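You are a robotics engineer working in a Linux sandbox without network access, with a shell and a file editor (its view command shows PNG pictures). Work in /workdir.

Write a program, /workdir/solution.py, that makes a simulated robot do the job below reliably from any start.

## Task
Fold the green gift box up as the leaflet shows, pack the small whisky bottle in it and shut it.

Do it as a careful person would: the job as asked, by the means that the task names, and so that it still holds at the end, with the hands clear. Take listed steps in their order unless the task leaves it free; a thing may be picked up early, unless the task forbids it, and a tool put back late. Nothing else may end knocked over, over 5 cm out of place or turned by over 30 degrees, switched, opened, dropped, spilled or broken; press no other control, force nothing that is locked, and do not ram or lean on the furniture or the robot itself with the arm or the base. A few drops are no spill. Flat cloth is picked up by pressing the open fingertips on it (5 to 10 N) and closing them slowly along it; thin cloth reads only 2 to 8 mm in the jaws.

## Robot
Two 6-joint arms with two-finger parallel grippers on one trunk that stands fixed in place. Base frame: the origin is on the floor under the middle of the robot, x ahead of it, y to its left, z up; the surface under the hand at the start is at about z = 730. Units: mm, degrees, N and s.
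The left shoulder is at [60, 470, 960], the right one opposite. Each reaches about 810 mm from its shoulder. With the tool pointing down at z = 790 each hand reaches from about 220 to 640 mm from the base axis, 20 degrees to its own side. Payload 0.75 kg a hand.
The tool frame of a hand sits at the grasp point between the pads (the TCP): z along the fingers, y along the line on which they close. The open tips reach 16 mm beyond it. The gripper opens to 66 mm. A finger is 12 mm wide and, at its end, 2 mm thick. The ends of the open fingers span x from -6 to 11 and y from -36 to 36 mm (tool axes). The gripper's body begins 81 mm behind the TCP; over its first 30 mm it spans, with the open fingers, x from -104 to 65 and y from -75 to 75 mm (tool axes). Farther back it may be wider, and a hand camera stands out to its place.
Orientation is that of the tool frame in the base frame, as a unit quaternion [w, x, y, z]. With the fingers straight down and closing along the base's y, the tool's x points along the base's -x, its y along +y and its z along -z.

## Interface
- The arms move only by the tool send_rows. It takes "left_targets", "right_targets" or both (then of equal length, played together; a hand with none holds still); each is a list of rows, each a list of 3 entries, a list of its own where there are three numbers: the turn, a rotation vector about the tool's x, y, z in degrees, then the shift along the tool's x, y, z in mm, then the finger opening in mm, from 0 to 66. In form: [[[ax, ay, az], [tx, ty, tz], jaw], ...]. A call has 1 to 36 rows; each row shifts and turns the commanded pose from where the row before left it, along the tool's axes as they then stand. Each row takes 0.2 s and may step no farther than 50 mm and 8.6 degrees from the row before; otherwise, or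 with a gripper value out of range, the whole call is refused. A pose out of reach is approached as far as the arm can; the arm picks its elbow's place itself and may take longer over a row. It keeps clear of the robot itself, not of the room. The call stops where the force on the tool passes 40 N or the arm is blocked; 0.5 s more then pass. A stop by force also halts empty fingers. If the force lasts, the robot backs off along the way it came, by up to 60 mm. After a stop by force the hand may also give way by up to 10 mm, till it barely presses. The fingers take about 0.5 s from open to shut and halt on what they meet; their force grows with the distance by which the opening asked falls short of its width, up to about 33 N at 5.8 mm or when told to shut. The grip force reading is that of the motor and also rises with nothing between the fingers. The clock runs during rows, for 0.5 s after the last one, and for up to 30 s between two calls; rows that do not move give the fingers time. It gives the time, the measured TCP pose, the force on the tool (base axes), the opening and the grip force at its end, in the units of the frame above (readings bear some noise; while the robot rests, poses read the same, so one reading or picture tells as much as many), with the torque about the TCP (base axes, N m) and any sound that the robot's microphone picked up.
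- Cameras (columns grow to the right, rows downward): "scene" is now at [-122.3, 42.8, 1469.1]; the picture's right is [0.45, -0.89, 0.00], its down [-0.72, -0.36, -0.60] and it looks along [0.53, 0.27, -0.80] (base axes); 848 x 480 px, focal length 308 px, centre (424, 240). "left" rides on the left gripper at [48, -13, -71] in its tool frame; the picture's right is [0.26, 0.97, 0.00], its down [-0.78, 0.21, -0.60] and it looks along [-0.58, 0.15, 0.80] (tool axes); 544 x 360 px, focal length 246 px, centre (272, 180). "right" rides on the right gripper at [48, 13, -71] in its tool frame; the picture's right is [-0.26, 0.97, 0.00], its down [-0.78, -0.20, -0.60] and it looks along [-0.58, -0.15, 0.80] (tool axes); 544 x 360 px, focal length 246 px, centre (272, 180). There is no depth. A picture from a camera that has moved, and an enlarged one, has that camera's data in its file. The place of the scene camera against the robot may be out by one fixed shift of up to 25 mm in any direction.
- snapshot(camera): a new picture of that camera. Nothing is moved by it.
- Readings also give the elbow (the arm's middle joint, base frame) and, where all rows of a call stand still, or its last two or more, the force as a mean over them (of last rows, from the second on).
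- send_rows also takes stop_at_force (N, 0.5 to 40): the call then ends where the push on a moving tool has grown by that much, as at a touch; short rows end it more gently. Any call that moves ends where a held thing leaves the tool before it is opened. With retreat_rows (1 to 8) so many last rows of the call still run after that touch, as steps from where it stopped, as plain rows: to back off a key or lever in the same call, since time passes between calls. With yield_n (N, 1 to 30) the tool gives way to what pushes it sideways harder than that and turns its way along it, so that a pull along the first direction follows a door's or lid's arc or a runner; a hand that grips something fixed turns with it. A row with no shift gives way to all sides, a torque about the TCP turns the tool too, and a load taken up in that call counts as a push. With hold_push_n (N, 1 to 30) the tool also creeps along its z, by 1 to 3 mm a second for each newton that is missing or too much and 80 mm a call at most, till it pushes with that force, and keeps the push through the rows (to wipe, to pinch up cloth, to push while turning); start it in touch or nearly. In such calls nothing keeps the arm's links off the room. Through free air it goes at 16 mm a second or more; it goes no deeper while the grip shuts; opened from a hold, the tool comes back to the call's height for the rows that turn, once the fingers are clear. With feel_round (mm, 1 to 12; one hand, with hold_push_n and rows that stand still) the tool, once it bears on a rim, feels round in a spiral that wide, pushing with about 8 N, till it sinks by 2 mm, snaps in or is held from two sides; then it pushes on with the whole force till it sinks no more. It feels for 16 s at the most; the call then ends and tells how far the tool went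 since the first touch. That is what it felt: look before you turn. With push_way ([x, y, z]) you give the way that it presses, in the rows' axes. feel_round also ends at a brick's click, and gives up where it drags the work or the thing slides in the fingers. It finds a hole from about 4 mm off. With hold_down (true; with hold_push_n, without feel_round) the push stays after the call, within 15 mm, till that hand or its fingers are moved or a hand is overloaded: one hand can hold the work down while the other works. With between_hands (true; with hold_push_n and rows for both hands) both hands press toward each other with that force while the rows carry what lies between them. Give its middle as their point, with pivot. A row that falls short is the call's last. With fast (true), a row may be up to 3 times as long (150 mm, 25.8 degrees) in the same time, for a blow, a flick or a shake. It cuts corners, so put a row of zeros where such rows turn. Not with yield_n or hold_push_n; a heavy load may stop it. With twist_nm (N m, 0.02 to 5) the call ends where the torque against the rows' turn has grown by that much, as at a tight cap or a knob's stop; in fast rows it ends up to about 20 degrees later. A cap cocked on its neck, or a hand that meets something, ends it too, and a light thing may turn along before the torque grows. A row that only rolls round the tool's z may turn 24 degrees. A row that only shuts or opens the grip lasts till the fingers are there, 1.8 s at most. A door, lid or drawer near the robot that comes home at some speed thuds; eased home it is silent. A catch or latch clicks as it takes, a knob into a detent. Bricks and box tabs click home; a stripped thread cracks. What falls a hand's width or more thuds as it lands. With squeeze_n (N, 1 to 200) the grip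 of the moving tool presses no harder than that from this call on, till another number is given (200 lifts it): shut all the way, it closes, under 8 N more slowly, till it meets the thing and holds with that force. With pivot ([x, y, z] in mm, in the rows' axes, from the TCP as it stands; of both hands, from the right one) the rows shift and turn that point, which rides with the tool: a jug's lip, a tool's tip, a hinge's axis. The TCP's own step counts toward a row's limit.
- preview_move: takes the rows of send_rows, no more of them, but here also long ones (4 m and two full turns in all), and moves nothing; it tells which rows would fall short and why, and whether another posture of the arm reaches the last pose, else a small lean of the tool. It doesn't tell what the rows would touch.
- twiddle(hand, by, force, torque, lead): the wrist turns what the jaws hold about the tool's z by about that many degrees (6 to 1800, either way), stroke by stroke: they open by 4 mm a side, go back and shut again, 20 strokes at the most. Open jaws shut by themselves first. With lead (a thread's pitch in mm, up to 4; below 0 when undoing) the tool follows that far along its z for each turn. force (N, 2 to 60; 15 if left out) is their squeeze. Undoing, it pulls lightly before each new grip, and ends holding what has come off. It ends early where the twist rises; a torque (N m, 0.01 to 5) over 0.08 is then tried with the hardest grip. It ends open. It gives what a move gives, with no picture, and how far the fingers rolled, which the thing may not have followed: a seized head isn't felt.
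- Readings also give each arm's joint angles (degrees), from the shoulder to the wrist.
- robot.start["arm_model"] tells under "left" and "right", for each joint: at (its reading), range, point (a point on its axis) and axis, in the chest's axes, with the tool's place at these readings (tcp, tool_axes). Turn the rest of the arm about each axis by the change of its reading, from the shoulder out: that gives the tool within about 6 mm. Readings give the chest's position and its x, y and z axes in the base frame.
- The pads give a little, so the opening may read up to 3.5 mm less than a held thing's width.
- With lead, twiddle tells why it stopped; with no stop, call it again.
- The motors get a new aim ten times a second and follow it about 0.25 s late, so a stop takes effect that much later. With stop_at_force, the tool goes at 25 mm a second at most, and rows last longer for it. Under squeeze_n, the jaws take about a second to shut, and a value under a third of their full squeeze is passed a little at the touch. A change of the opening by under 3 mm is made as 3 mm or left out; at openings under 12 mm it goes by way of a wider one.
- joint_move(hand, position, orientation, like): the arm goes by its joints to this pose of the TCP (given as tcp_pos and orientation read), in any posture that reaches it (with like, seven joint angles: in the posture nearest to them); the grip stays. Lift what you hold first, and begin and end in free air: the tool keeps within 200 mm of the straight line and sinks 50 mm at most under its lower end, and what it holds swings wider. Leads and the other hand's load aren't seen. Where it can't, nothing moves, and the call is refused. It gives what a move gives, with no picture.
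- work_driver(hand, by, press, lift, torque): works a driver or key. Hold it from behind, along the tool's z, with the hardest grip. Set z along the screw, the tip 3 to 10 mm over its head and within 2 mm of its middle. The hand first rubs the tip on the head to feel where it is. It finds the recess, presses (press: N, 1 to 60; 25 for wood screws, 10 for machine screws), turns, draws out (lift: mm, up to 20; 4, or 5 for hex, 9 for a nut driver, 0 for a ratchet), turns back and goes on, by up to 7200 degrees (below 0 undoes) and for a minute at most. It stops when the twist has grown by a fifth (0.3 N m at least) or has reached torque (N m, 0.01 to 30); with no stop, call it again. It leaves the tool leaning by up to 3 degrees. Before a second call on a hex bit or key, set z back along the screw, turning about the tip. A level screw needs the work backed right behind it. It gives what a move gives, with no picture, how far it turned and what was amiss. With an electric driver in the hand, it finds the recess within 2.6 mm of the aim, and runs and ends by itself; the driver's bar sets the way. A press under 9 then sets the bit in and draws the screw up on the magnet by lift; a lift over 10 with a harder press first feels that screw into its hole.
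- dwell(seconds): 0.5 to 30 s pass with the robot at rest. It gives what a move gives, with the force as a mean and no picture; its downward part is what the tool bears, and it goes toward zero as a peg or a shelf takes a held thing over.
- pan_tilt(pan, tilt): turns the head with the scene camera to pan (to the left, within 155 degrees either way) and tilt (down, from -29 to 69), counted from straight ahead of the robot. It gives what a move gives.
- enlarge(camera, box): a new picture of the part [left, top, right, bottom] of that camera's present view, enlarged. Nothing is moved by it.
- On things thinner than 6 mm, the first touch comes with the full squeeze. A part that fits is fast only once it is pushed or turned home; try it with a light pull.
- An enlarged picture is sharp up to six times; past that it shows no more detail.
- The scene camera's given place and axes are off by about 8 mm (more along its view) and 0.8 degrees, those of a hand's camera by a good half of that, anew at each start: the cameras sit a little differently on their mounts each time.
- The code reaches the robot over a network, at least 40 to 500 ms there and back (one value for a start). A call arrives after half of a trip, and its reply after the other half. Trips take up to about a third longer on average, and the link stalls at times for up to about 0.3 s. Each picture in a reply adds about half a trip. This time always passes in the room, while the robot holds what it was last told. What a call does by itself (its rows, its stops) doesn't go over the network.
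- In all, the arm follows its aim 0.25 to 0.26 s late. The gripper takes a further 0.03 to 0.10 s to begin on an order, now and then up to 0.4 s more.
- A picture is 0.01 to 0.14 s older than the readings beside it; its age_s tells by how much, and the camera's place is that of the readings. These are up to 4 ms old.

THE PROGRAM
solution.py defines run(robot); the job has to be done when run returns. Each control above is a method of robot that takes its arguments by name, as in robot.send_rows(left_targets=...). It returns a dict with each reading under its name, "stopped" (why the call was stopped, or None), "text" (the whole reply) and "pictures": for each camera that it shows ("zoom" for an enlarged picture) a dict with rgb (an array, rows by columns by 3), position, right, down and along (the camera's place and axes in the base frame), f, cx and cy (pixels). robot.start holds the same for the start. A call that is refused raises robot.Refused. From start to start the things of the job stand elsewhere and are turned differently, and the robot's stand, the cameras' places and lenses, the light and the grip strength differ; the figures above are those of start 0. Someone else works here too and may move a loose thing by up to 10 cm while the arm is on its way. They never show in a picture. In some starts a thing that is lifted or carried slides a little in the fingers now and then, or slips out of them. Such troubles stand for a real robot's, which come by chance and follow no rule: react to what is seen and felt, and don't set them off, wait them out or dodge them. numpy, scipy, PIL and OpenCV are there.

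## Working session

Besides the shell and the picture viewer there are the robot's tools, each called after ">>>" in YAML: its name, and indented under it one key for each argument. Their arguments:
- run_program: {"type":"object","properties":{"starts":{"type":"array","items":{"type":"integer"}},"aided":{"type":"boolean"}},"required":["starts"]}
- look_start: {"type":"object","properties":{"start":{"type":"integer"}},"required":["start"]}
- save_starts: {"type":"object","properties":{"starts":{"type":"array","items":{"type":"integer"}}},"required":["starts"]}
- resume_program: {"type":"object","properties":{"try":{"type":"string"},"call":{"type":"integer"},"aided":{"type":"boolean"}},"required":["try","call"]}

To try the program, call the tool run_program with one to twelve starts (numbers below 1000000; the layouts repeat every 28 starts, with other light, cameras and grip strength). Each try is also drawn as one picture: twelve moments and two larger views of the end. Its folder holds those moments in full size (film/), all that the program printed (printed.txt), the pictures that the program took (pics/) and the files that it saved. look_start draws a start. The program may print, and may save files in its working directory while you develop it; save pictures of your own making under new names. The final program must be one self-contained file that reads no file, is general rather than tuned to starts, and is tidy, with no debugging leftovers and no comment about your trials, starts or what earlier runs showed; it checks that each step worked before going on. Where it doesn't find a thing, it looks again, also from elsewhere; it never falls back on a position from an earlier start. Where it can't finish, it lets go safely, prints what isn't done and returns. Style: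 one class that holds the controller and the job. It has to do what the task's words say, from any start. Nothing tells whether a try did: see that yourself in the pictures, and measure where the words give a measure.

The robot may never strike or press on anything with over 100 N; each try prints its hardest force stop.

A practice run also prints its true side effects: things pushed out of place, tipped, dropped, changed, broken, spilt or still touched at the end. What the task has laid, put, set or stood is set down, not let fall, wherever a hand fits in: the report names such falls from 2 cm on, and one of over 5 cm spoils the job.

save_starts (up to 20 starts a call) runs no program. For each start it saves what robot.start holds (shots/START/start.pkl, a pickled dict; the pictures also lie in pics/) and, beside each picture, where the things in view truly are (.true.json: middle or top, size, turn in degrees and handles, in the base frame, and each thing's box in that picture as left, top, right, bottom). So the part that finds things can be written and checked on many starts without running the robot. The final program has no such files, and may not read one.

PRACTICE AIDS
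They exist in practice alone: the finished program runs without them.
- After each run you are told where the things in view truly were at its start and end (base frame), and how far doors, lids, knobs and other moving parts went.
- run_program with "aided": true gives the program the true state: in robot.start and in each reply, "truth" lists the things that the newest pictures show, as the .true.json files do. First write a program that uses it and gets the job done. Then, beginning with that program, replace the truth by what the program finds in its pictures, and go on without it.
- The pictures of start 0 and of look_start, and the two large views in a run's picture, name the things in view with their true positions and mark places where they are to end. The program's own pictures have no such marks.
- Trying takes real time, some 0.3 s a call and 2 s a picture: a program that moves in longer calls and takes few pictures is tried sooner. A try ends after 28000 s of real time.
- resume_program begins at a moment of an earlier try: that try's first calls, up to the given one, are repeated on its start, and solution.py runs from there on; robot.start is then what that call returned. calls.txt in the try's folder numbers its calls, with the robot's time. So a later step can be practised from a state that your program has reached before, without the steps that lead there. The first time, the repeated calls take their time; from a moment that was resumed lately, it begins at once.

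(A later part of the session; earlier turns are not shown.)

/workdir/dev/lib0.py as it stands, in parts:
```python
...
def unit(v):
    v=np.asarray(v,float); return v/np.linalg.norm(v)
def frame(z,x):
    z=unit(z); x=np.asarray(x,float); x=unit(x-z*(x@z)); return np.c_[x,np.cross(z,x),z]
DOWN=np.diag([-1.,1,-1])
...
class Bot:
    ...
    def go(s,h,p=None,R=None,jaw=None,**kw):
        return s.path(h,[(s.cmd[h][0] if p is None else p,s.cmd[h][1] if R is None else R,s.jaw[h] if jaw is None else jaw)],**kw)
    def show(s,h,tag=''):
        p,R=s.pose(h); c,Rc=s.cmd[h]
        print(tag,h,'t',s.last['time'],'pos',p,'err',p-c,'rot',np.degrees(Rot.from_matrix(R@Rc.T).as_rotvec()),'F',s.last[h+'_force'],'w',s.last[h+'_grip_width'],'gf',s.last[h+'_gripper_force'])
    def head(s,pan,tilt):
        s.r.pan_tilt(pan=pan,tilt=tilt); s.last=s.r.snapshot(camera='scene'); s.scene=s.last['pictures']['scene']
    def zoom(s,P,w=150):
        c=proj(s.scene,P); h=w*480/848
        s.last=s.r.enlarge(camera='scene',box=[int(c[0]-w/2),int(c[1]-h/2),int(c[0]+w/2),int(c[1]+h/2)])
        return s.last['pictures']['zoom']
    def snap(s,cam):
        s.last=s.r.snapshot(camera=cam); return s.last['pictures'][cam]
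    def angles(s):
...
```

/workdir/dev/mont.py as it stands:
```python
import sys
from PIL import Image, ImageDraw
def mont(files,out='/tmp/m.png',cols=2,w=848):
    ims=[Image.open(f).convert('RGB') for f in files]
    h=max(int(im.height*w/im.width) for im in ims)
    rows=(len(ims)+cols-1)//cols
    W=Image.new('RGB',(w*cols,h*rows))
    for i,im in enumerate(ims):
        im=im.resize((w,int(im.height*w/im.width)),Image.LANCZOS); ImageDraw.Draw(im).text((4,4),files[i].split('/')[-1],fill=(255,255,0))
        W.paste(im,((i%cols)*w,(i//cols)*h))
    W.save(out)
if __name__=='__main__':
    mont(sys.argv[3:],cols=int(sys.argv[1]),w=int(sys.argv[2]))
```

View /tmp/m.png

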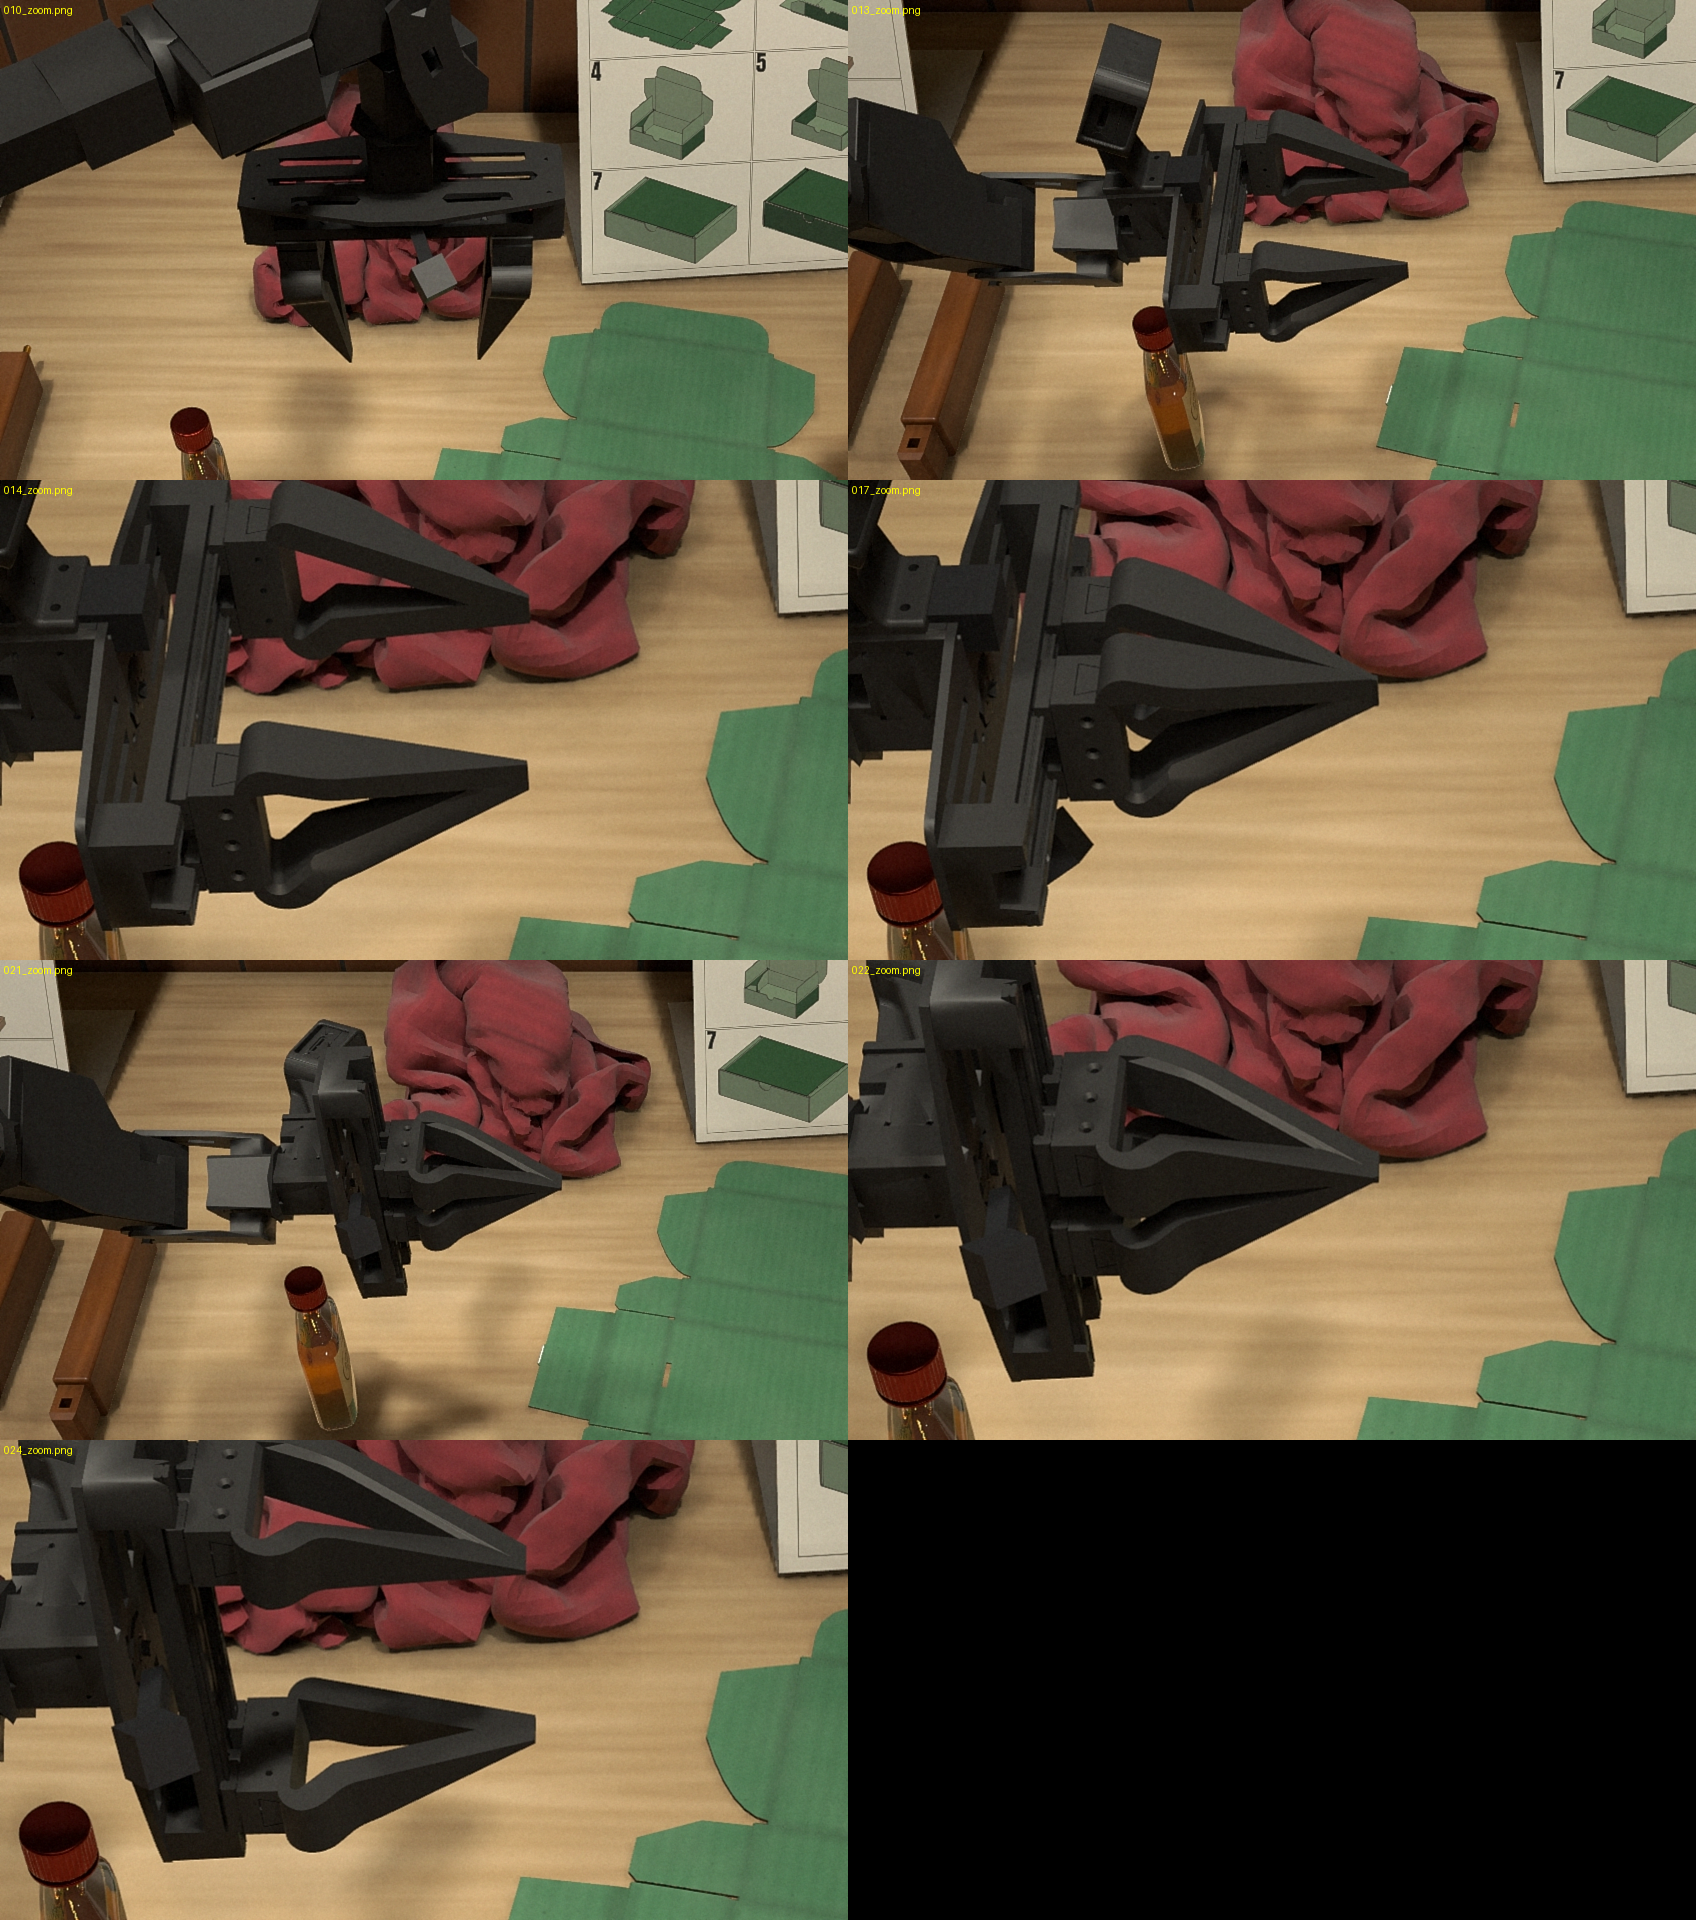

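```bash
cd /workdir; python3 - <<'E'
import json,glob,numpy as np,collections
np.set_printoptions(precision=2,suppress=True)
acc=collections.defaultdict(list)
for s in range(28):
    seen={}
    for f in sorted(glob.glob(f'/workdir/shots/{s}/pics/*.true.json')):
        for t in json.load(open(f))['things']:
            seen.setdefault(t['name'],t)
    b=seen['green gift box']; c=np.array(b['centre'][:2]); y=np.radians(b['yaw'])
    R=np.array([[np.cos(y),-np.sin(y)],[np.sin(y),np.cos(y)]])
    for n,t in seen.items():
        if 'gift' not in n: continue
        for k in('centre','pivot','top'):
            if k in t: acc[n,k].append(R.T@(np.array(t[k][:2])-c))
        if 'handles' in t: acc[n,'h'].append(R.T@(np.array(t['handles'][0][:2])-c))
        if 'shut_open' in t: acc[n,'so'].append(t['shut_open'])
    if 'folded red t-shirt' in seen or 'end post' in seen: print(s,[(n,seen[n]['centre'],seen[n]['yaw']) for n in seen if 'gift' not in n and 'whisky' not in n])
for k in sorted(acc): print(k[0][15:],k[1],len(acc[k]),np.mean(acc[k],0))
import cv2
d='runs/003_start1/pics/013_zoom'
p=json.load(open(d+'.json')); print(p); im=cv2.imread(d+'.png')
g=(im[...,1].astype(float)-im[...,2])
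m=(g>5).astype(np.uint8)
cs,_=cv2.findContours(m,cv2.RETR_EXTERNAL,cv2.CHAIN_APPROX_NONE); c=max(cs,key=cv2.contourArea)
# rectify with nominal camera
y=np.radians(-101.3);S=4
X,Y=np.meshgrid(np.arange(-190,190,1/S),np.arange(240,-110,-1/S))
P=np.stack([388+X*np.cos(y)-Y*np.sin(y),-128+X*np.sin(y)+Y*np.cos(y),0*X+732],-1)-p['position']
z=P@p['along'];u=p['cx']+p['f']*(P@p['right'])/z-.5;v=p['cy']+p['f']*(P@p['down'])/z-.5
out=cv2.remap(im,u.astype('f4'),v.astype('f4'),cv2.INTER_CUBIC)
cv2.imwrite('/tmp/rect.png',out)
E
```

```text
1 [('folded red t-shirt', [402.0, -514.0, 759.0], -89.0)]
4 [('end post', [446.0, 305.0, 753.0], 90.0)]
6 [('end post', [446.0, 355.0, 753.0], 90.0)]
11 [('end post', [446.0, 405.0, 753.0], 90.0), ('brass finial', [263.0, 430.0, 743.0], 90.0)]
12 [('end post', [446.0, 305.0, 753.0], 90.0), ('brass finial', [263.0, 330.0, 743.0], 90.0)]
13 [('brass finial', [313.0, 430.0, 743.0], 90.0), ('end post', [496.0, 405.0, 753.0], 90.0)]
15 [('end post', [496.0, 405.0, 753.0], 90.0)]
18 [('end post', [496.0, 455.0, 753.0], 90.0), ('brass finial', [313.0, 480.0, 743.0], 90.0)]
19 [('folded red t-shirt', [452.0, -514.0, 759.0], -89.0)]
20 [('brass finial', [313.0, 430.0, 743.0], 90.0), ('end post', [496.0, 405.0, 753.0], 90.0)]
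22 [('end post', [446.0, 405.0, 753.0], 90.0), ('brass finial', [263.0, 430.0, 743.0], 90.0)]
25 [('end post', [446.0, 405.0, 753.0], 90.0)]
 centre 28 [0. 0.]
back wall centre 25 [ 0.04 71.93]
back wall pivot 25 [ 0.07 50.94]
back wall so 25 [90.  0.]
front wall centre 22 [ -0.03 -71.7 ]
front wall pivot 22 [ -0.06 -51.11]
front wall so 22 [90.  0.]
inside top 28 [0.05 3.86]
left back ear centre 19 [-99.71  70.79]
left back ear h 19 [-117.33   67.  ]
left back ear pivot 19 [-78.22  72.6 ]
left back ear so 19 [90.  0.]
left front ear centre 19 [-99.92 -70.19]
left front ear h 19 [-117.6   -66.28]
left front ear pivot 19 [-78.59 -72.39]
left front ear so 19 [90.  0.]
left inner wall centre 20 [-148.09    0.37]
left inner wall h 20 [-160.84    0.37]
left inner wall pivot 20 [-127.6    0.1]
left inner wall so 20 [90.  0.]
left lid wing centre 13 [-87.42 145.44]
left lid wing h 13 [-98.57 156.94]
left lid wing pivot 13 [-72.46 142.09]
left lid wing so 13 [90.  0.]
left outer wall centre 23 [-101.93    0.27]
left outer wall pivot 23 [-80.73   0.06]
left outer wall so 23 [90.  0.]
left wall top centre 19 [-125.25    0.19]
left wall top pivot 19 [-122.81    0.15]
left wall top so 19 [90.  0.]
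lid centre 20 [  0.24 142.69]
lid pivot 20 [ 0.07 92.97]
lid so 20 [90.  0.]
right back ear centre 23 [100.03  70.18]
right back ear h 23 [117.53  66.02]
right back ear pivot 23 [78.54 72.17]
right back ear so 23 [90.  0.]
right front ear centre 21 [ 99.91 -70.46]
right front ear h 21 [117.19 -66.69]
right front ear pivot 21 [ 78.27 -72.64]
right front ear so 21 [90.  0.]
right inner wall centre 22 [147.99  -0.16]
right inner wall h 22 [160.82  -0.28]
right inner wall pivot 22 [127.7   -0.15]
right inner wall so 22 [90.  0.]
right lid wing centre 21 [ 87.69 145.11]
right lid wing h 21 [ 98.73 156.52]
right lid wing pivot 21 [ 72.7  141.74]
right lid wing so 21 [90.  0.]
right outer wall centre 26 [101.92  -0.2 ]
right outer wall pivot 26 [80.86 -0.14]
right outer wall so 26 [90.  0.]
right wall top centre 24 [125.36  -0.16]
right wall top pivot 24 [122.84  -0.24]
right wall top so 24 [90.  0.]
tuck flap centre 13 [  0.44 210.49]
tuck flap h 13 [  0.15 220.58]
tuck flap pivot 13 [  0.32 192.33]
tuck flap so 13 [90.  0.]
{'position': [-117.6, -24.1, 1466.8], 'right': [-0.2605, -0.9655, 0.0], 'down': [-0.7894, 0.213, -0.5757], 'along': [0.5558, -0.15, -0.8177], 'f': 1418.1, 'cx': 475.7, 'cy': 276.9, 'age_s': 0.046}
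```

View /tmp/rect.png

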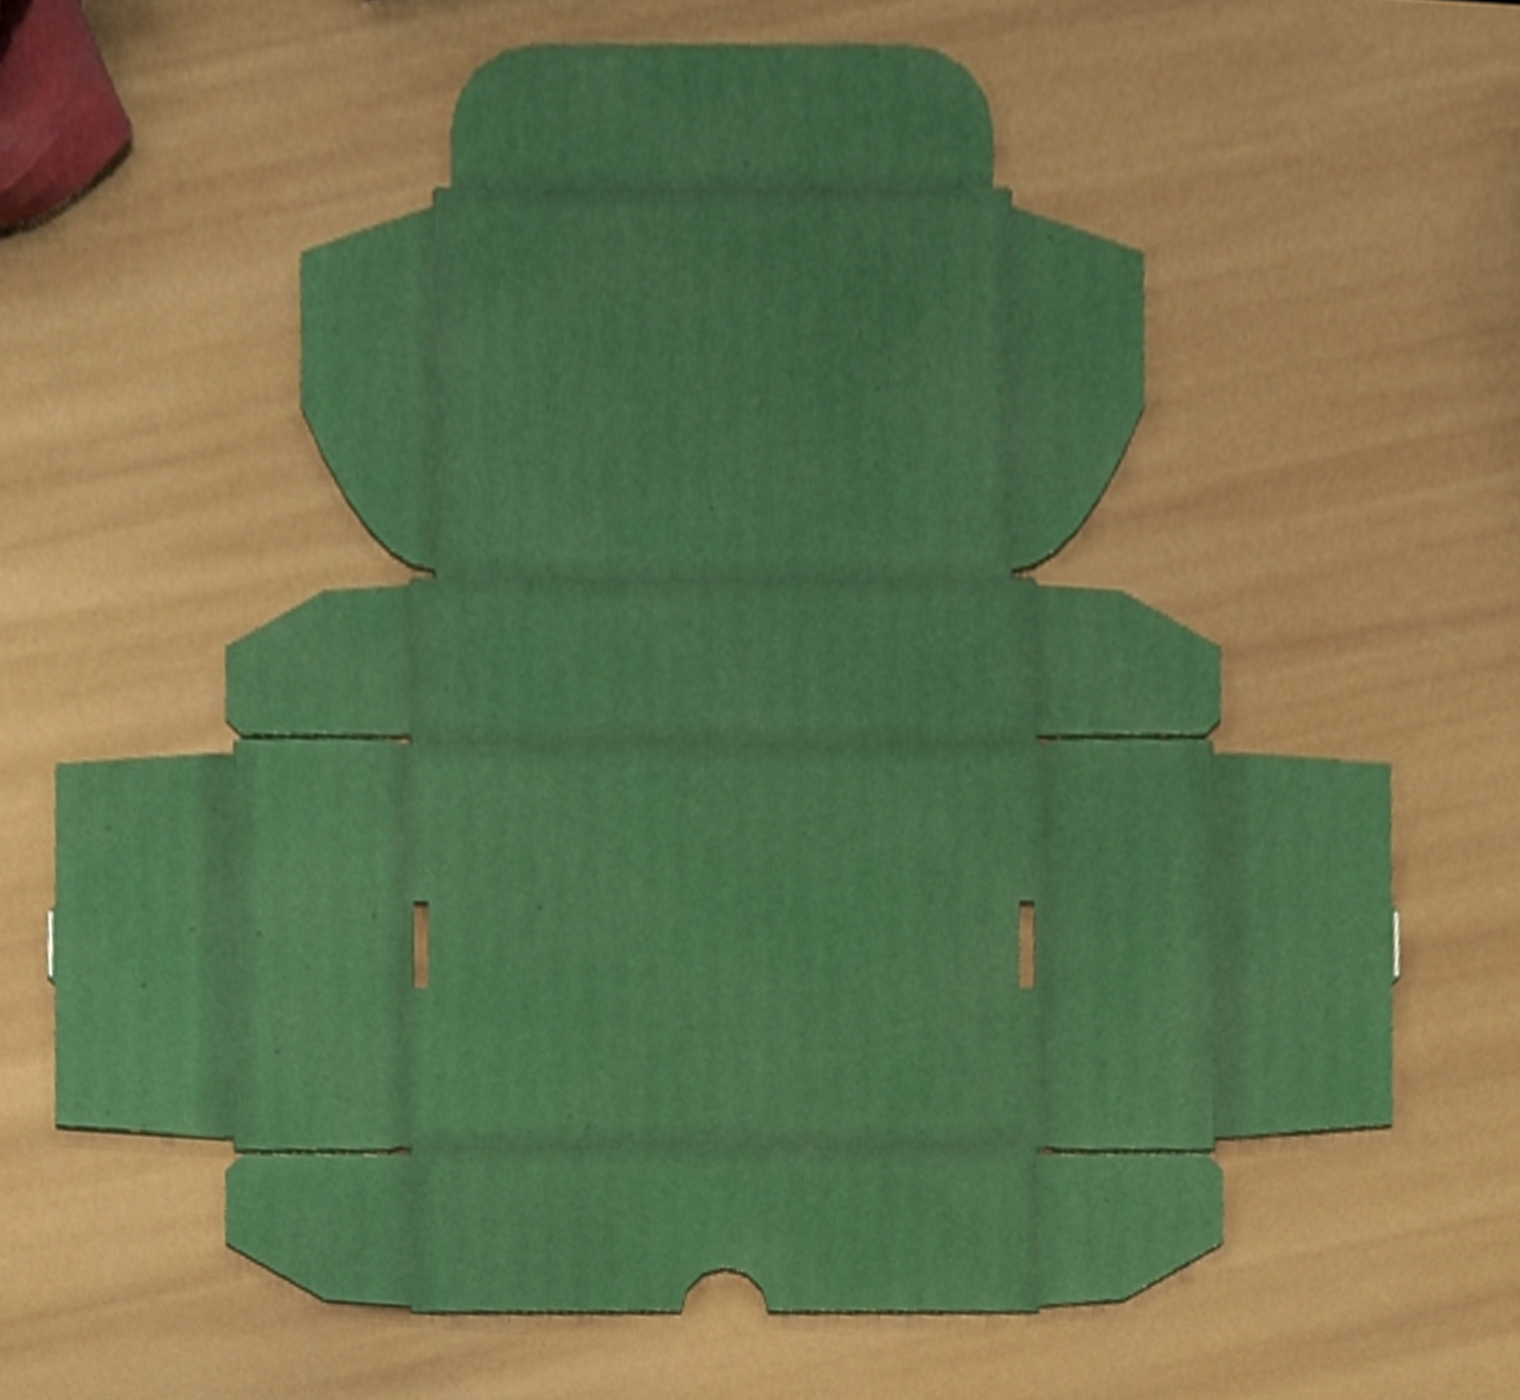

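```bash
cd /workdir; cat > dev/kin.py <<'E'
class Arm:
    """Six-joint chain from robot.start['arm_model']; angles in degrees."""
    J=[0,1,3,4,5,6]
    def __init__(s,m,chest):
        s.q0=np.array(m['at'])[s.J]; s.rng=np.array(m['range'])[s.J]
        s.pt=np.array(m['point'])[s.J]+chest; s.ax=np.array([unit(m['axis'][j]) for j in s.J])
        s.p0=np.array(m['tcp'])+chest
        U,_,V=np.linalg.svd(np.array(m['tool_axes']).T); s.R0=U@V
    def chain(s,q):
        R=np.eye(3); t=np.zeros(3); pts=[]; axs=[]
        Rs=Rot.from_rotvec(s.ax*np.radians(np.asarray(q)-s.q0)[:,None]).as_matrix()
        for i in range(6):
            pts.append(R@s.pt[i]+t); axs.append(R@s.ax[i])
            t=t+R@(s.pt[i]-Rs[i]@s.pt[i]); R=R@Rs[i]
        return R@s.p0+t,R@s.R0,np.array(pts),np.array(axs)
    def ik(s,p,R,q):
        q=np.array(q,float)
        for it in range(60):
            p1,R1,pts,axs=s.chain(q)
            e=np.r_[p-p1,200*Rot.from_matrix(R@R1.T).as_rotvec()]
            if np.abs(e).max()<.05: break
            J=np.c_[np.cross(axs,p1-pts),200*axs].T
            d=np.degrees(np.linalg.solve(J.T@J+25*np.eye(6),J.T@e))
            q=np.clip(q+d/max(1,np.abs(d).max()/20),s.rng[:,0],s.rng[:,1])
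        return q,np.abs(e).max()
E
cat > dev/t1.py <<'E'
exec(open('dev/lib0.py').read()); exec(open('dev/kin.py').read())
d=pickle.load(open('shots/1/start.pkl','rb'))
for h,sg in(('left',1),('right',-1)):
    A=Arm(d['arm_model'][h],np.array(d['chest position']))
    p,R,pts,axs=A.chain([0,0,90,0,0,0]); print(h,p,'\n',R,'\n',pts,'\n',axs)
    print(A.chain(np.array(d[h+'_joint angles'])[A.J])[0],d[h+'_tcp_pos'])
print(A.chain([23.4, 2.4, 108.9, 0.0, 69.1, 23.6])[:2], [381.4, -331.2, 948.3])
for tilt in (0,15,30,45,60):
  for x in (250,300,350,400,450,500,550):
    ok=[]
    for y in range(-300,300,10):
        z=np.array([0,np.sin(np.radians(tilt)),-np.cos(np.radians(tilt))]); R=frame(z,[0,-1,0])
        q,e=A.ik(np.array([x,y,732])-16*z,R,[40,30,80,0,60,-50])
        if e<.5 and q[1]<67 and q[2]>12: ok.append(y)
    print(tilt,x,ok[0] if ok else None,ok[-1] if ok else None,end=' | ')
  print()
E
python3 dev/t1.py
```

```text
left [ 619.4  470.  1260.2] 
 [[ 0. -0.  1.]
 [-0.  1.  0.]
 [-1. -0.  0.]] 
 [[  60.1  470.   912. ]
 [  60.1  470.   960.1]
 [ 119.7  470.  1260.1]
 [ 319.7  470.  1260.1]
 [ 419.6  470.1 1260.1]
 [ 524.4  470.1 1260.2]] 
 [[ 0.  0. -1.]
 [-0.  1.  0.]
 [-0.  1. -0.]
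 [-1. -0.  0.]
 [-0.  1. -0.]
 [-1. -0. -0.]]
[346.2  71.9 997.6] [345.8, 71.4, 997.3]
right [ 619.4 -470.  1260.1] 
 [[ 0.  0.  1.]
 [ 0.  1. -0.]
 [-1.  0.  0.]] 
 [[  60.1 -470.   912.1]
 [  60.1 -470.   960.1]
 [ 119.7 -470.  1260.1]
 [ 319.6 -470.  1260.1]
 [ 419.7 -470.  1260. ]
 [ 524.4 -470.  1260. ]] 
 [[ 0.  0.  1.]
 [ 0.  1.  0.]
 [ 0.  1.  0.]
 [ 1. -0. -0.]
 [ 0.  1. -0.]
 [ 1. -0. -0.]]
[ 446.  -308.3  956.8] [446.4, -308.2, 956.9]
(array([ 381.6, -331. ,  948.6]), array([[-1.,  0., -0.],
       [ 0.,  1., -0.],
       [ 0., -0., -1.]])) [381.4, -331.2, 948.3]
0 250 -300 80 | 0 300 -300 60 | 0 350 -300 40 | 0 400 -300 10 | 0 450 -300 -30 | 0 500 -300 -80 | 0 550 -300 -150 | 
15 250 -300 140 | 15 300 -300 120 | 15 350 -300 90 | 15 400 -300 60 | 15 450 -300 20 | 15 500 -300 -30 | 15 550 -300 -90 | 
30 250 -300 180 | 30 300 -300 160 | 30 350 -300 140 | 30 400 -300 100 | 30 450 -300 60 | 30 500 -300 10 | 30 550 -300 -50 | 
45 250 -180 210 | 45 300 -300 190 | 45 350 -300 160 | 45 400 -300 130 | 45 450 -300 90 | 45 500 -300 30 | 45 550 -300 -40 | 
60 250 -70 210 | 60 300 -150 190 | 60 350 -300 160 | 60 400 -300 130 | 60 450 -300 80 | 60 500 -300 20 | 60 550 -300 -70 | 
```

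```bash
cd /workdir; cat >> dev/lib0.py <<'E'
CAM={'left':(np.array([48,-13,-71.]),unit([-.58,.15,.8])),'right':(np.array([48,13,-71.]),unit([-.58,-.15,.8]))}
SG={'left':1,'right':-1}
def tool(h,tilt,az,roll):
    """fingers lean `tilt` from straight down toward azimuth `az`; roll 0 has the camera underneath"""
    t,a=np.radians([tilt,az]); d=np.array([np.cos(a),np.sin(a),0])
    z=d*np.sin(t)+[0,0,-np.cos(t)]; x=-d*np.cos(t)+[0,0,-np.sin(t)]
    return frame(z,x)@Rot.from_euler('z',roll,degrees=True).as_matrix()
E
cat > dev/e2.py <<'E'
def run(robot):
    b=Bot(robot); rng=np.random.default_rng(int(robot.start['pictures']['scene']['f']*10))
    box=[t for t in robot.start['truth'] if t['name']=='green gift box'][0]; c=np.array(box['centre'])
    out=dict(start={k:v for k,v in robot.start.items() if k!='pictures'},box=box,views=[])
    b.go('left',[330,380,1020],DOWN); b.go('right',[330,-380,1020],DOWN)
    b.head(0,56); out['scene']=b.zoom(c,260)
    for h in('right','left'):
        A=Arm(robot.start['arm_model'][h],np.array(robot.start['chest position'])); n=0; tries=0
        while n<20 and tries<4000:
            tries+=1
            q0=np.array(b.last[h+'_joint angles'])[A.J]
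            R=tool(h,rng.uniform(0,45),-SG[h]*rng.uniform(0,130),rng.uniform(-130,130))
            tgt=c+[rng.uniform(-40,80),rng.uniform(-60,60),0]
            p=tgt-R@CAM[h][1]*rng.uniform(150,300)-R@CAM[h][0]
            if p[2]<790 or p[2]>900 or p[0]<280 or p[0]>500 or abs(p[1])>(130 if h=='left' else 250): continue
            if (R@CAM[h][1])[2]>-.55: continue
            if h=='left' and (p-80*R[:,2])[2]<920 and (p-80*R[:,2])[1]>80: continue
            rv=Rot.from_matrix(b.cmd[h][1].T@R).as_rotvec()
            if np.degrees(np.linalg.norm(rv))>100: continue
            q=q0; ok=True
            for f in np.linspace(.1,1,10):
                q,e=A.ik(b.cmd[h][0]*(1-f)+f*p,b.cmd[h][1]@Rot.from_rotvec(rv*f).as_matrix(),q)
                if e>.5 or q[1]>66 or q[2]<14 or abs(q[5])>165 or abs(q[3])>120 or q[4]<15: ok=False;break
            if not ok: continue
            b.go(h,p,R,jaw=[66,0,30][n%3]); b.go(h); b.show(h); n+=1
            pic=b.snap(h)
            out['views'].append(dict(h=h,pic=pic,cmd=b.cmd[h],read={k:v for k,v in b.last.items() if k not in('pictures','truth','text')}))
        b.go(h,b.cmd[h][0]*[1,1,0]+[0,0,1000]);b.go(h,[330,SG[h]*380,1020],DOWN)
    pickle.dump(out,open('cal.pkl','wb'))
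E
cat dev/lib0.py dev/kin.py dev/e2.py > solution.py
```

```text
(no output)
```

>>> run_program:
  starts: [15,43]
  aided: true

```text
start 15: the program crashed; ended at 7 s after 5 calls; force stops 0; side effects: none; picture: runs/005_start15/film.png
truly, at the start (base frame, mm): green gift box middle [382.0, -50.0, 731.0], turned -83.0 degrees; small whisky bottle middle [469.0, 257.0, 796.0], turned 32.0 degrees; green gift box inside top [386.0, -50.0, 732.0], turned -83.0 degrees; green gift box front wall middle [311.0, -58.0, 731.0], turned to 0.0 degrees (shut 90.0, open 0.0); green gift box right front ear middle [324.0, -158.0, 731.0], turned to -0.0 degrees (shut 90.0, open 0.0); green gift box right outer wall middle [394.0, -152.0, 731.0], turned to -0.0 degrees (shut 90.0, open 0.0); green gift box right wall top middle [397.0, -175.0, 731.0], turned to 0.0 degrees (shut 90.0, open 0.0); green gift box left inner wall middle [366.0, 97.0, 731.0], turned to 0.0 degrees (shut 90.0, open 0.0); green gift box right inner wall middle [399.0, -197.0, 731.0], turned to 0.0 degrees (shut 90.0, open 0.0); green gift box back wall middle [454.0, -42.0, 731.0], turned to -0.0 degrees (shut 90.0, open 0.0); green gift box left wall top middle [368.0, 74.0, 731.0], turned to 0.0 degrees (shut 90.0, open 0.0); green gift box left front ear middle [301.0, 41.0, 731.0], turned to -0.0 degrees (shut 90.0, open 0.0); green gift box right back ear middle [464.0, -142.0, 731.0], turned to 0.0 degrees (shut 90.0, open 0.0); green gift box left outer wall middle [371.0, 51.0, 731.0], turned to -0.0 degrees (shut 90.0, open 0.0); end post middle [496.0, 405.0, 753.0], turned 90.0 degrees; green gift box left back ear middle [441.0, 57.0, 731.0], turned to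 0.0 degrees (shut 90.0, open 0.0)
truly, at the end (base frame, mm): green gift box middle [382.0, -50.0, 731.0], turned -83.0 degrees; small whisky bottle middle [469.0, 257.0, 796.0], turned 32.0 degrees; green gift box inside top [386.0, -50.0, 732.0], turned -83.0 degrees; brass finial middle [313.0, 430.0, 743.0], turned 90.0 degrees; folded red t-shirt middle [452.0, -464.0, 759.0], turned -89.0 degrees; brass finial middle [313.0, 500.0, 743.0], turned 90.0 degrees; end post middle [496.0, 405.0, 753.0], turned 90.0 degrees; folded red t-shirt middle [469.0, -459.0, 739.0], turned -91.0 degrees; end post middle [496.0, 485.0, 753.0], turned 90.0 degrees; green gift box right inner wall middle [399.0, -197.0, 731.0], turned to 0.0 degrees (shut 90.0, open 0.0); green gift box right wall top middle [397.0, -175.0, 731.0], turned to 0.0 degrees (shut 90.0, open 0.0); green gift box right front ear middle [324.0, -158.0, 731.0], turned to -0.0 degrees (shut 90.0, open 0.0); green gift box right outer wall middle [394.0, -152.0, 731.0], turned to -0.0 degrees (shut 90.0, open 0.0); green gift box right back ear middle [464.0, -142.0, 731.0], turned to 0.0 degrees (shut 90.0, open 0.0); brass peg middle [335.0, 662.0, 746.0], turned 90.0 degrees; green gift box left inner wall middle [366.0, 97.0, 731.0], turned to 0.0 degrees (shut 90.0, open 0.0)
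truly, parts that move: green gift box front wall turns from 90 (shut) to 0 (open) degrees: 0 at the start, 0 to 0 on the way, 0 at the end; green gift box right front ear turns from 90 (shut) to 0 (open) degrees: -0 at the start, -0 to -0 on the way, -0 at the end; green gift box right outer wall turns from 90 (shut) to 0 (open) degrees: -0 at the start, -0 to -0 on the way, -0 at the end; green gift box right wall top turns from 90 (shut) to 0 (open) degrees: 0 at the start, 0 to 0 on the way, 0 at the end; green gift box left inner wall turns from 90 (shut) to 0 (open) degrees: 0 at the start, 0 to 0 on the way, 0 at the end; green gift box right inner wall turns from 90 (shut) to 0 (open) degrees: 0 at the start, 0 to 0 on the way, 0 at the end; green gift box back wall turns from 90 (shut) to 0 (open) degrees: -0 at the start, -0 to -0 on the way, -0 at the end; green gift box left wall top turns from 90 (shut) to 0 (open) degrees: 0 at the start, 0 to 0 on the way, 0 at the end
Traceback (most recent call last):
  File "solution.py", line 102, in run
    q0=np.array(b.last[h+'_joint angles'])[A.J]
                ~~~~~~^^^^^^^^^^^^^^^^^^^
KeyError: 'right_joint angles'

start 43: the program crashed; ended at 6 s after 5 calls; force stops 0; side effects: none; picture: runs/005_start43/film.png
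truly, at the start (base frame, mm): green gift box middle [382.0, -50.0, 731.0], turned -83.0 degrees; small whisky bottle middle [469.0, 257.0, 796.0], turned 32.0 degrees; green gift box inside top [386.0, -50.0, 732.0], turned -83.0 degrees; green gift box left inner wall middle [366.0, 97.0, 731.0], turned to 0.0 degrees (shut 90.0, open 0.0); green gift box left wall top middle [368.0, 74.0, 731.0], turned to 0.0 degrees (shut 90.0, open 0.0); green gift box left outer wall middle [371.0, 51.0, 731.0], turned to -0.0 degrees (shut 90.0, open 0.0); green gift box left back ear middle [441.0, 57.0, 731.0], turned to 0.0 degrees (shut 90.0, open 0.0); green gift box left front ear middle [301.0, 41.0, 731.0], turned to -0.0 degrees (shut 90.0, open 0.0); brass finial middle [313.0, 430.0, 743.0], turned 90.0 degrees; end post middle [496.0, 405.0, 753.0], turned 90.0 degrees; green gift box front wall middle [311.0, -58.0, 731.0], turned to 0.0 degrees (shut 90.0, open 0.0); green gift box right front ear middle [324.0, -157.0, 731.0], turned to -0.0 degrees (shut 90.0, open 0.0); green gift box left lid wing middle [517.0, 53.0, 731.0], turned to 0.0 degrees (shut 90.0, open 0.0); green gift box right outer wall middle [394.0, -151.0, 731.0], turned to -0.0 degrees (shut 90.0, open 0.0); brass finial middle [313.0, 500.0, 743.0], turned 90.0 degrees; green gift box right wall top middle [397.0, -175.0, 731.0], turned to 0.0 degrees (shut 90.0, open 0.0)
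truly, at the end (base frame, mm): green gift box middle [382.0, -50.0, 731.0], turned -83.0 degrees; small whisky bottle middle [469.0, 257.0, 796.0], turned 32.0 degrees; green gift box inside top [386.0, -50.0, 732.0], turned -83.0 degrees; brass finial middle [313.0, 430.0, 743.0], turned 90.0 degrees; brass finial middle [313.0, 500.0, 743.0], turned 90.0 degrees; folded red t-shirt middle [452.0, -464.0, 759.0], turned -89.0 degrees; end post middle [496.0, 405.0, 753.0], turned 90.0 degrees; folded red t-shirt middle [469.0, -459.0, 739.0], turned -91.0 degrees; end post middle [496.0, 485.0, 753.0], turned 90.0 degrees; green gift box right inner wall middle [399.0, -197.0, 731.0], turned to 0.0 degrees (shut 90.0, open 0.0); green gift box right wall top middle [397.0, -175.0, 731.0], turned to 0.0 degrees (shut 90.0, open 0.0); green gift box right front ear middle [324.0, -157.0, 731.0], turned to -0.0 degrees (shut 90.0, open 0.0); green gift box right outer wall middle [394.0, -151.0, 731.0], turned to -0.0 degrees (shut 90.0, open 0.0); brass peg middle [335.0, 662.0, 746.0], turned 90.0 degrees; green gift box right back ear middle [464.0, -141.0, 731.0], turned to 0.0 degrees (shut 90.0, open 0.0); green gift box left inner wall middle [366.0, 97.0, 731.0], turned to 0.0 degrees (shut 90.0, open 0.0)
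truly, parts that move: green gift box left inner wall turns from 90 (shut) to 0 (open) degrees: 0 at the start, 0 to 0 on the way, 0 at the end; green gift box left wall top turns from 90 (shut) to 0 (open) degrees: 0 at the start, 0 to 0 on the way, 0 at the end; green gift box left outer wall turns from 90 (shut) to 0 (open) degrees: -0 at the start, -0 to -0 on the way, -0 at the end; green gift box left back ear turns from 90 (shut) to 0 (open) degrees: 0 at the start, 0 to 0 on the way, 0 at the end; green gift box left front ear turns from 90 (shut) to 0 (open) degrees: -0 at the start, -0 to -0 on the way, -0 at the end; green gift box front wall turns from 90 (shut) to 0 (open) degrees: 0 at the start, 0 to 0 on the way, 0 at the end; green gift box right front ear turns from 90 (shut) to 0 (open) degrees: -0 at the start, -0 to -0 on the way, -0 at the end; green gift box left lid wing turns from 90 (shut) to 0 (open) degrees: 0 at the start, 0 to 0 on the way, 0 at the end
Traceback (most recent call last):
  File "solution.py", line 102, in run
    q0=np.array(b.last[h+'_joint angles'])[A.J]
                ~~~~~~^^^^^^^^^^^^^^^^^^^
KeyError: 'right_joint angles'
```

```bash
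cd /workdir; ls runs/*start15 runs/*start43; python3 dev/mont.py 4 420 $(ls runs/*start15/pics/*right.png | sed -n 2,9p) $(ls runs/*start15/pics/*left.png | sed -n 2,5p)
```

```text
runs/005_start15:
calls.txt
film
film.png
pics
printed.txt
solution.py

runs/005_start43:
calls.txt
film
film.png
pics
printed.txt
solution.pyTraceback (most recent call last):
  File "/workdir/dev/mont.py", line 13, in <module>
    mont(sys.argv[3:],cols=int(sys.argv[1]),w=int(sys.argv[2]))
    ~~~~^^^^^^^^^^^^^^^^^^^^^^^^^^^^^^^^^^^^^^^^^^^^^^^^^^^^^^^
  File "/workdir/dev/mont.py", line 5, in mont
    h=max(int(im.height*w/im.width) for im in ims)
ValueError: max() iterable argument is empty
```

View /tmp/m.png

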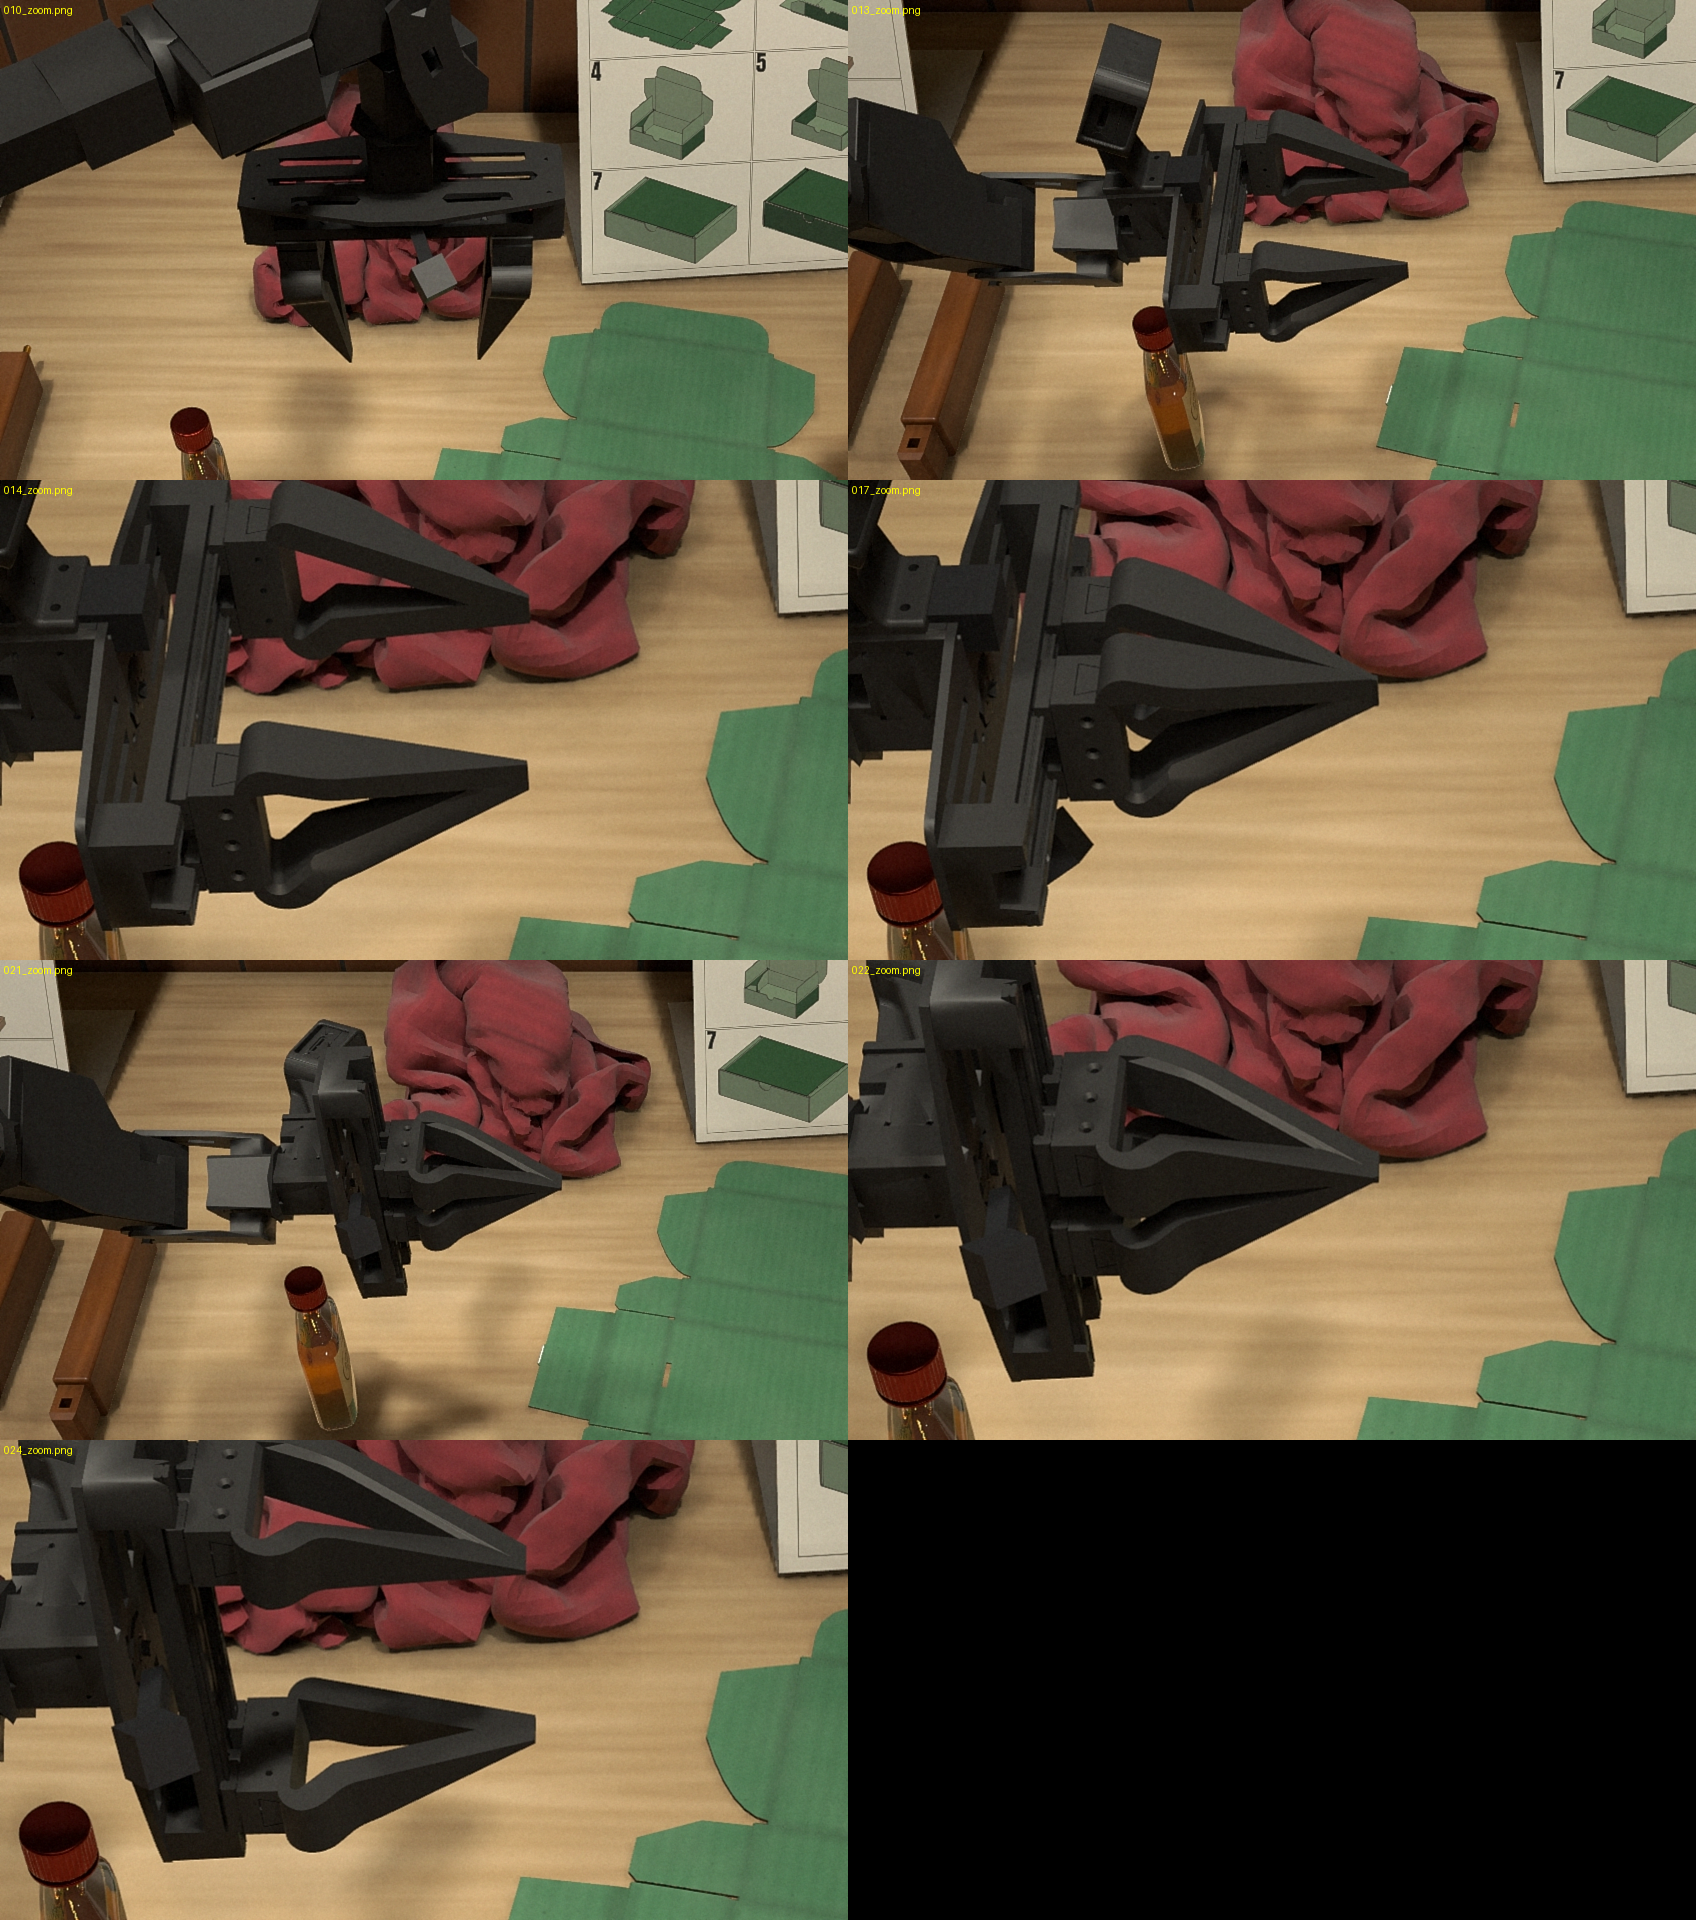

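```bash
cd /workdir; python3 - <<'E'
s=open('dev/lib0.py').read()
s=s.replace("s.last=s.r.snapshot(camera='scene')","s.last={**s.last,**s.r.snapshot(camera='scene')}")
s=s.replace("s.last=s.r.snapshot(camera=cam)","s.last={**s.last,**s.r.snapshot(camera=cam)}")
s=s.replace("s.last=s.r.enlarge(camera='scene',box=[int(c[0]-w/2),int(c[1]-h/2),int(c[0]+w/2),int(c[1]+h/2)])","s.last={**s.last,**s.r.enlarge(camera='scene',box=[int(c[0]-w/2),int(c[1]-h/2),int(c[0]+w/2),int(c[1]+h/2)])}")
open('dev/lib0.py','w').write(s)
E
cat dev/lib0.py dev/kin.py dev/e2.py > solution.py
```

```text
(no output)
```

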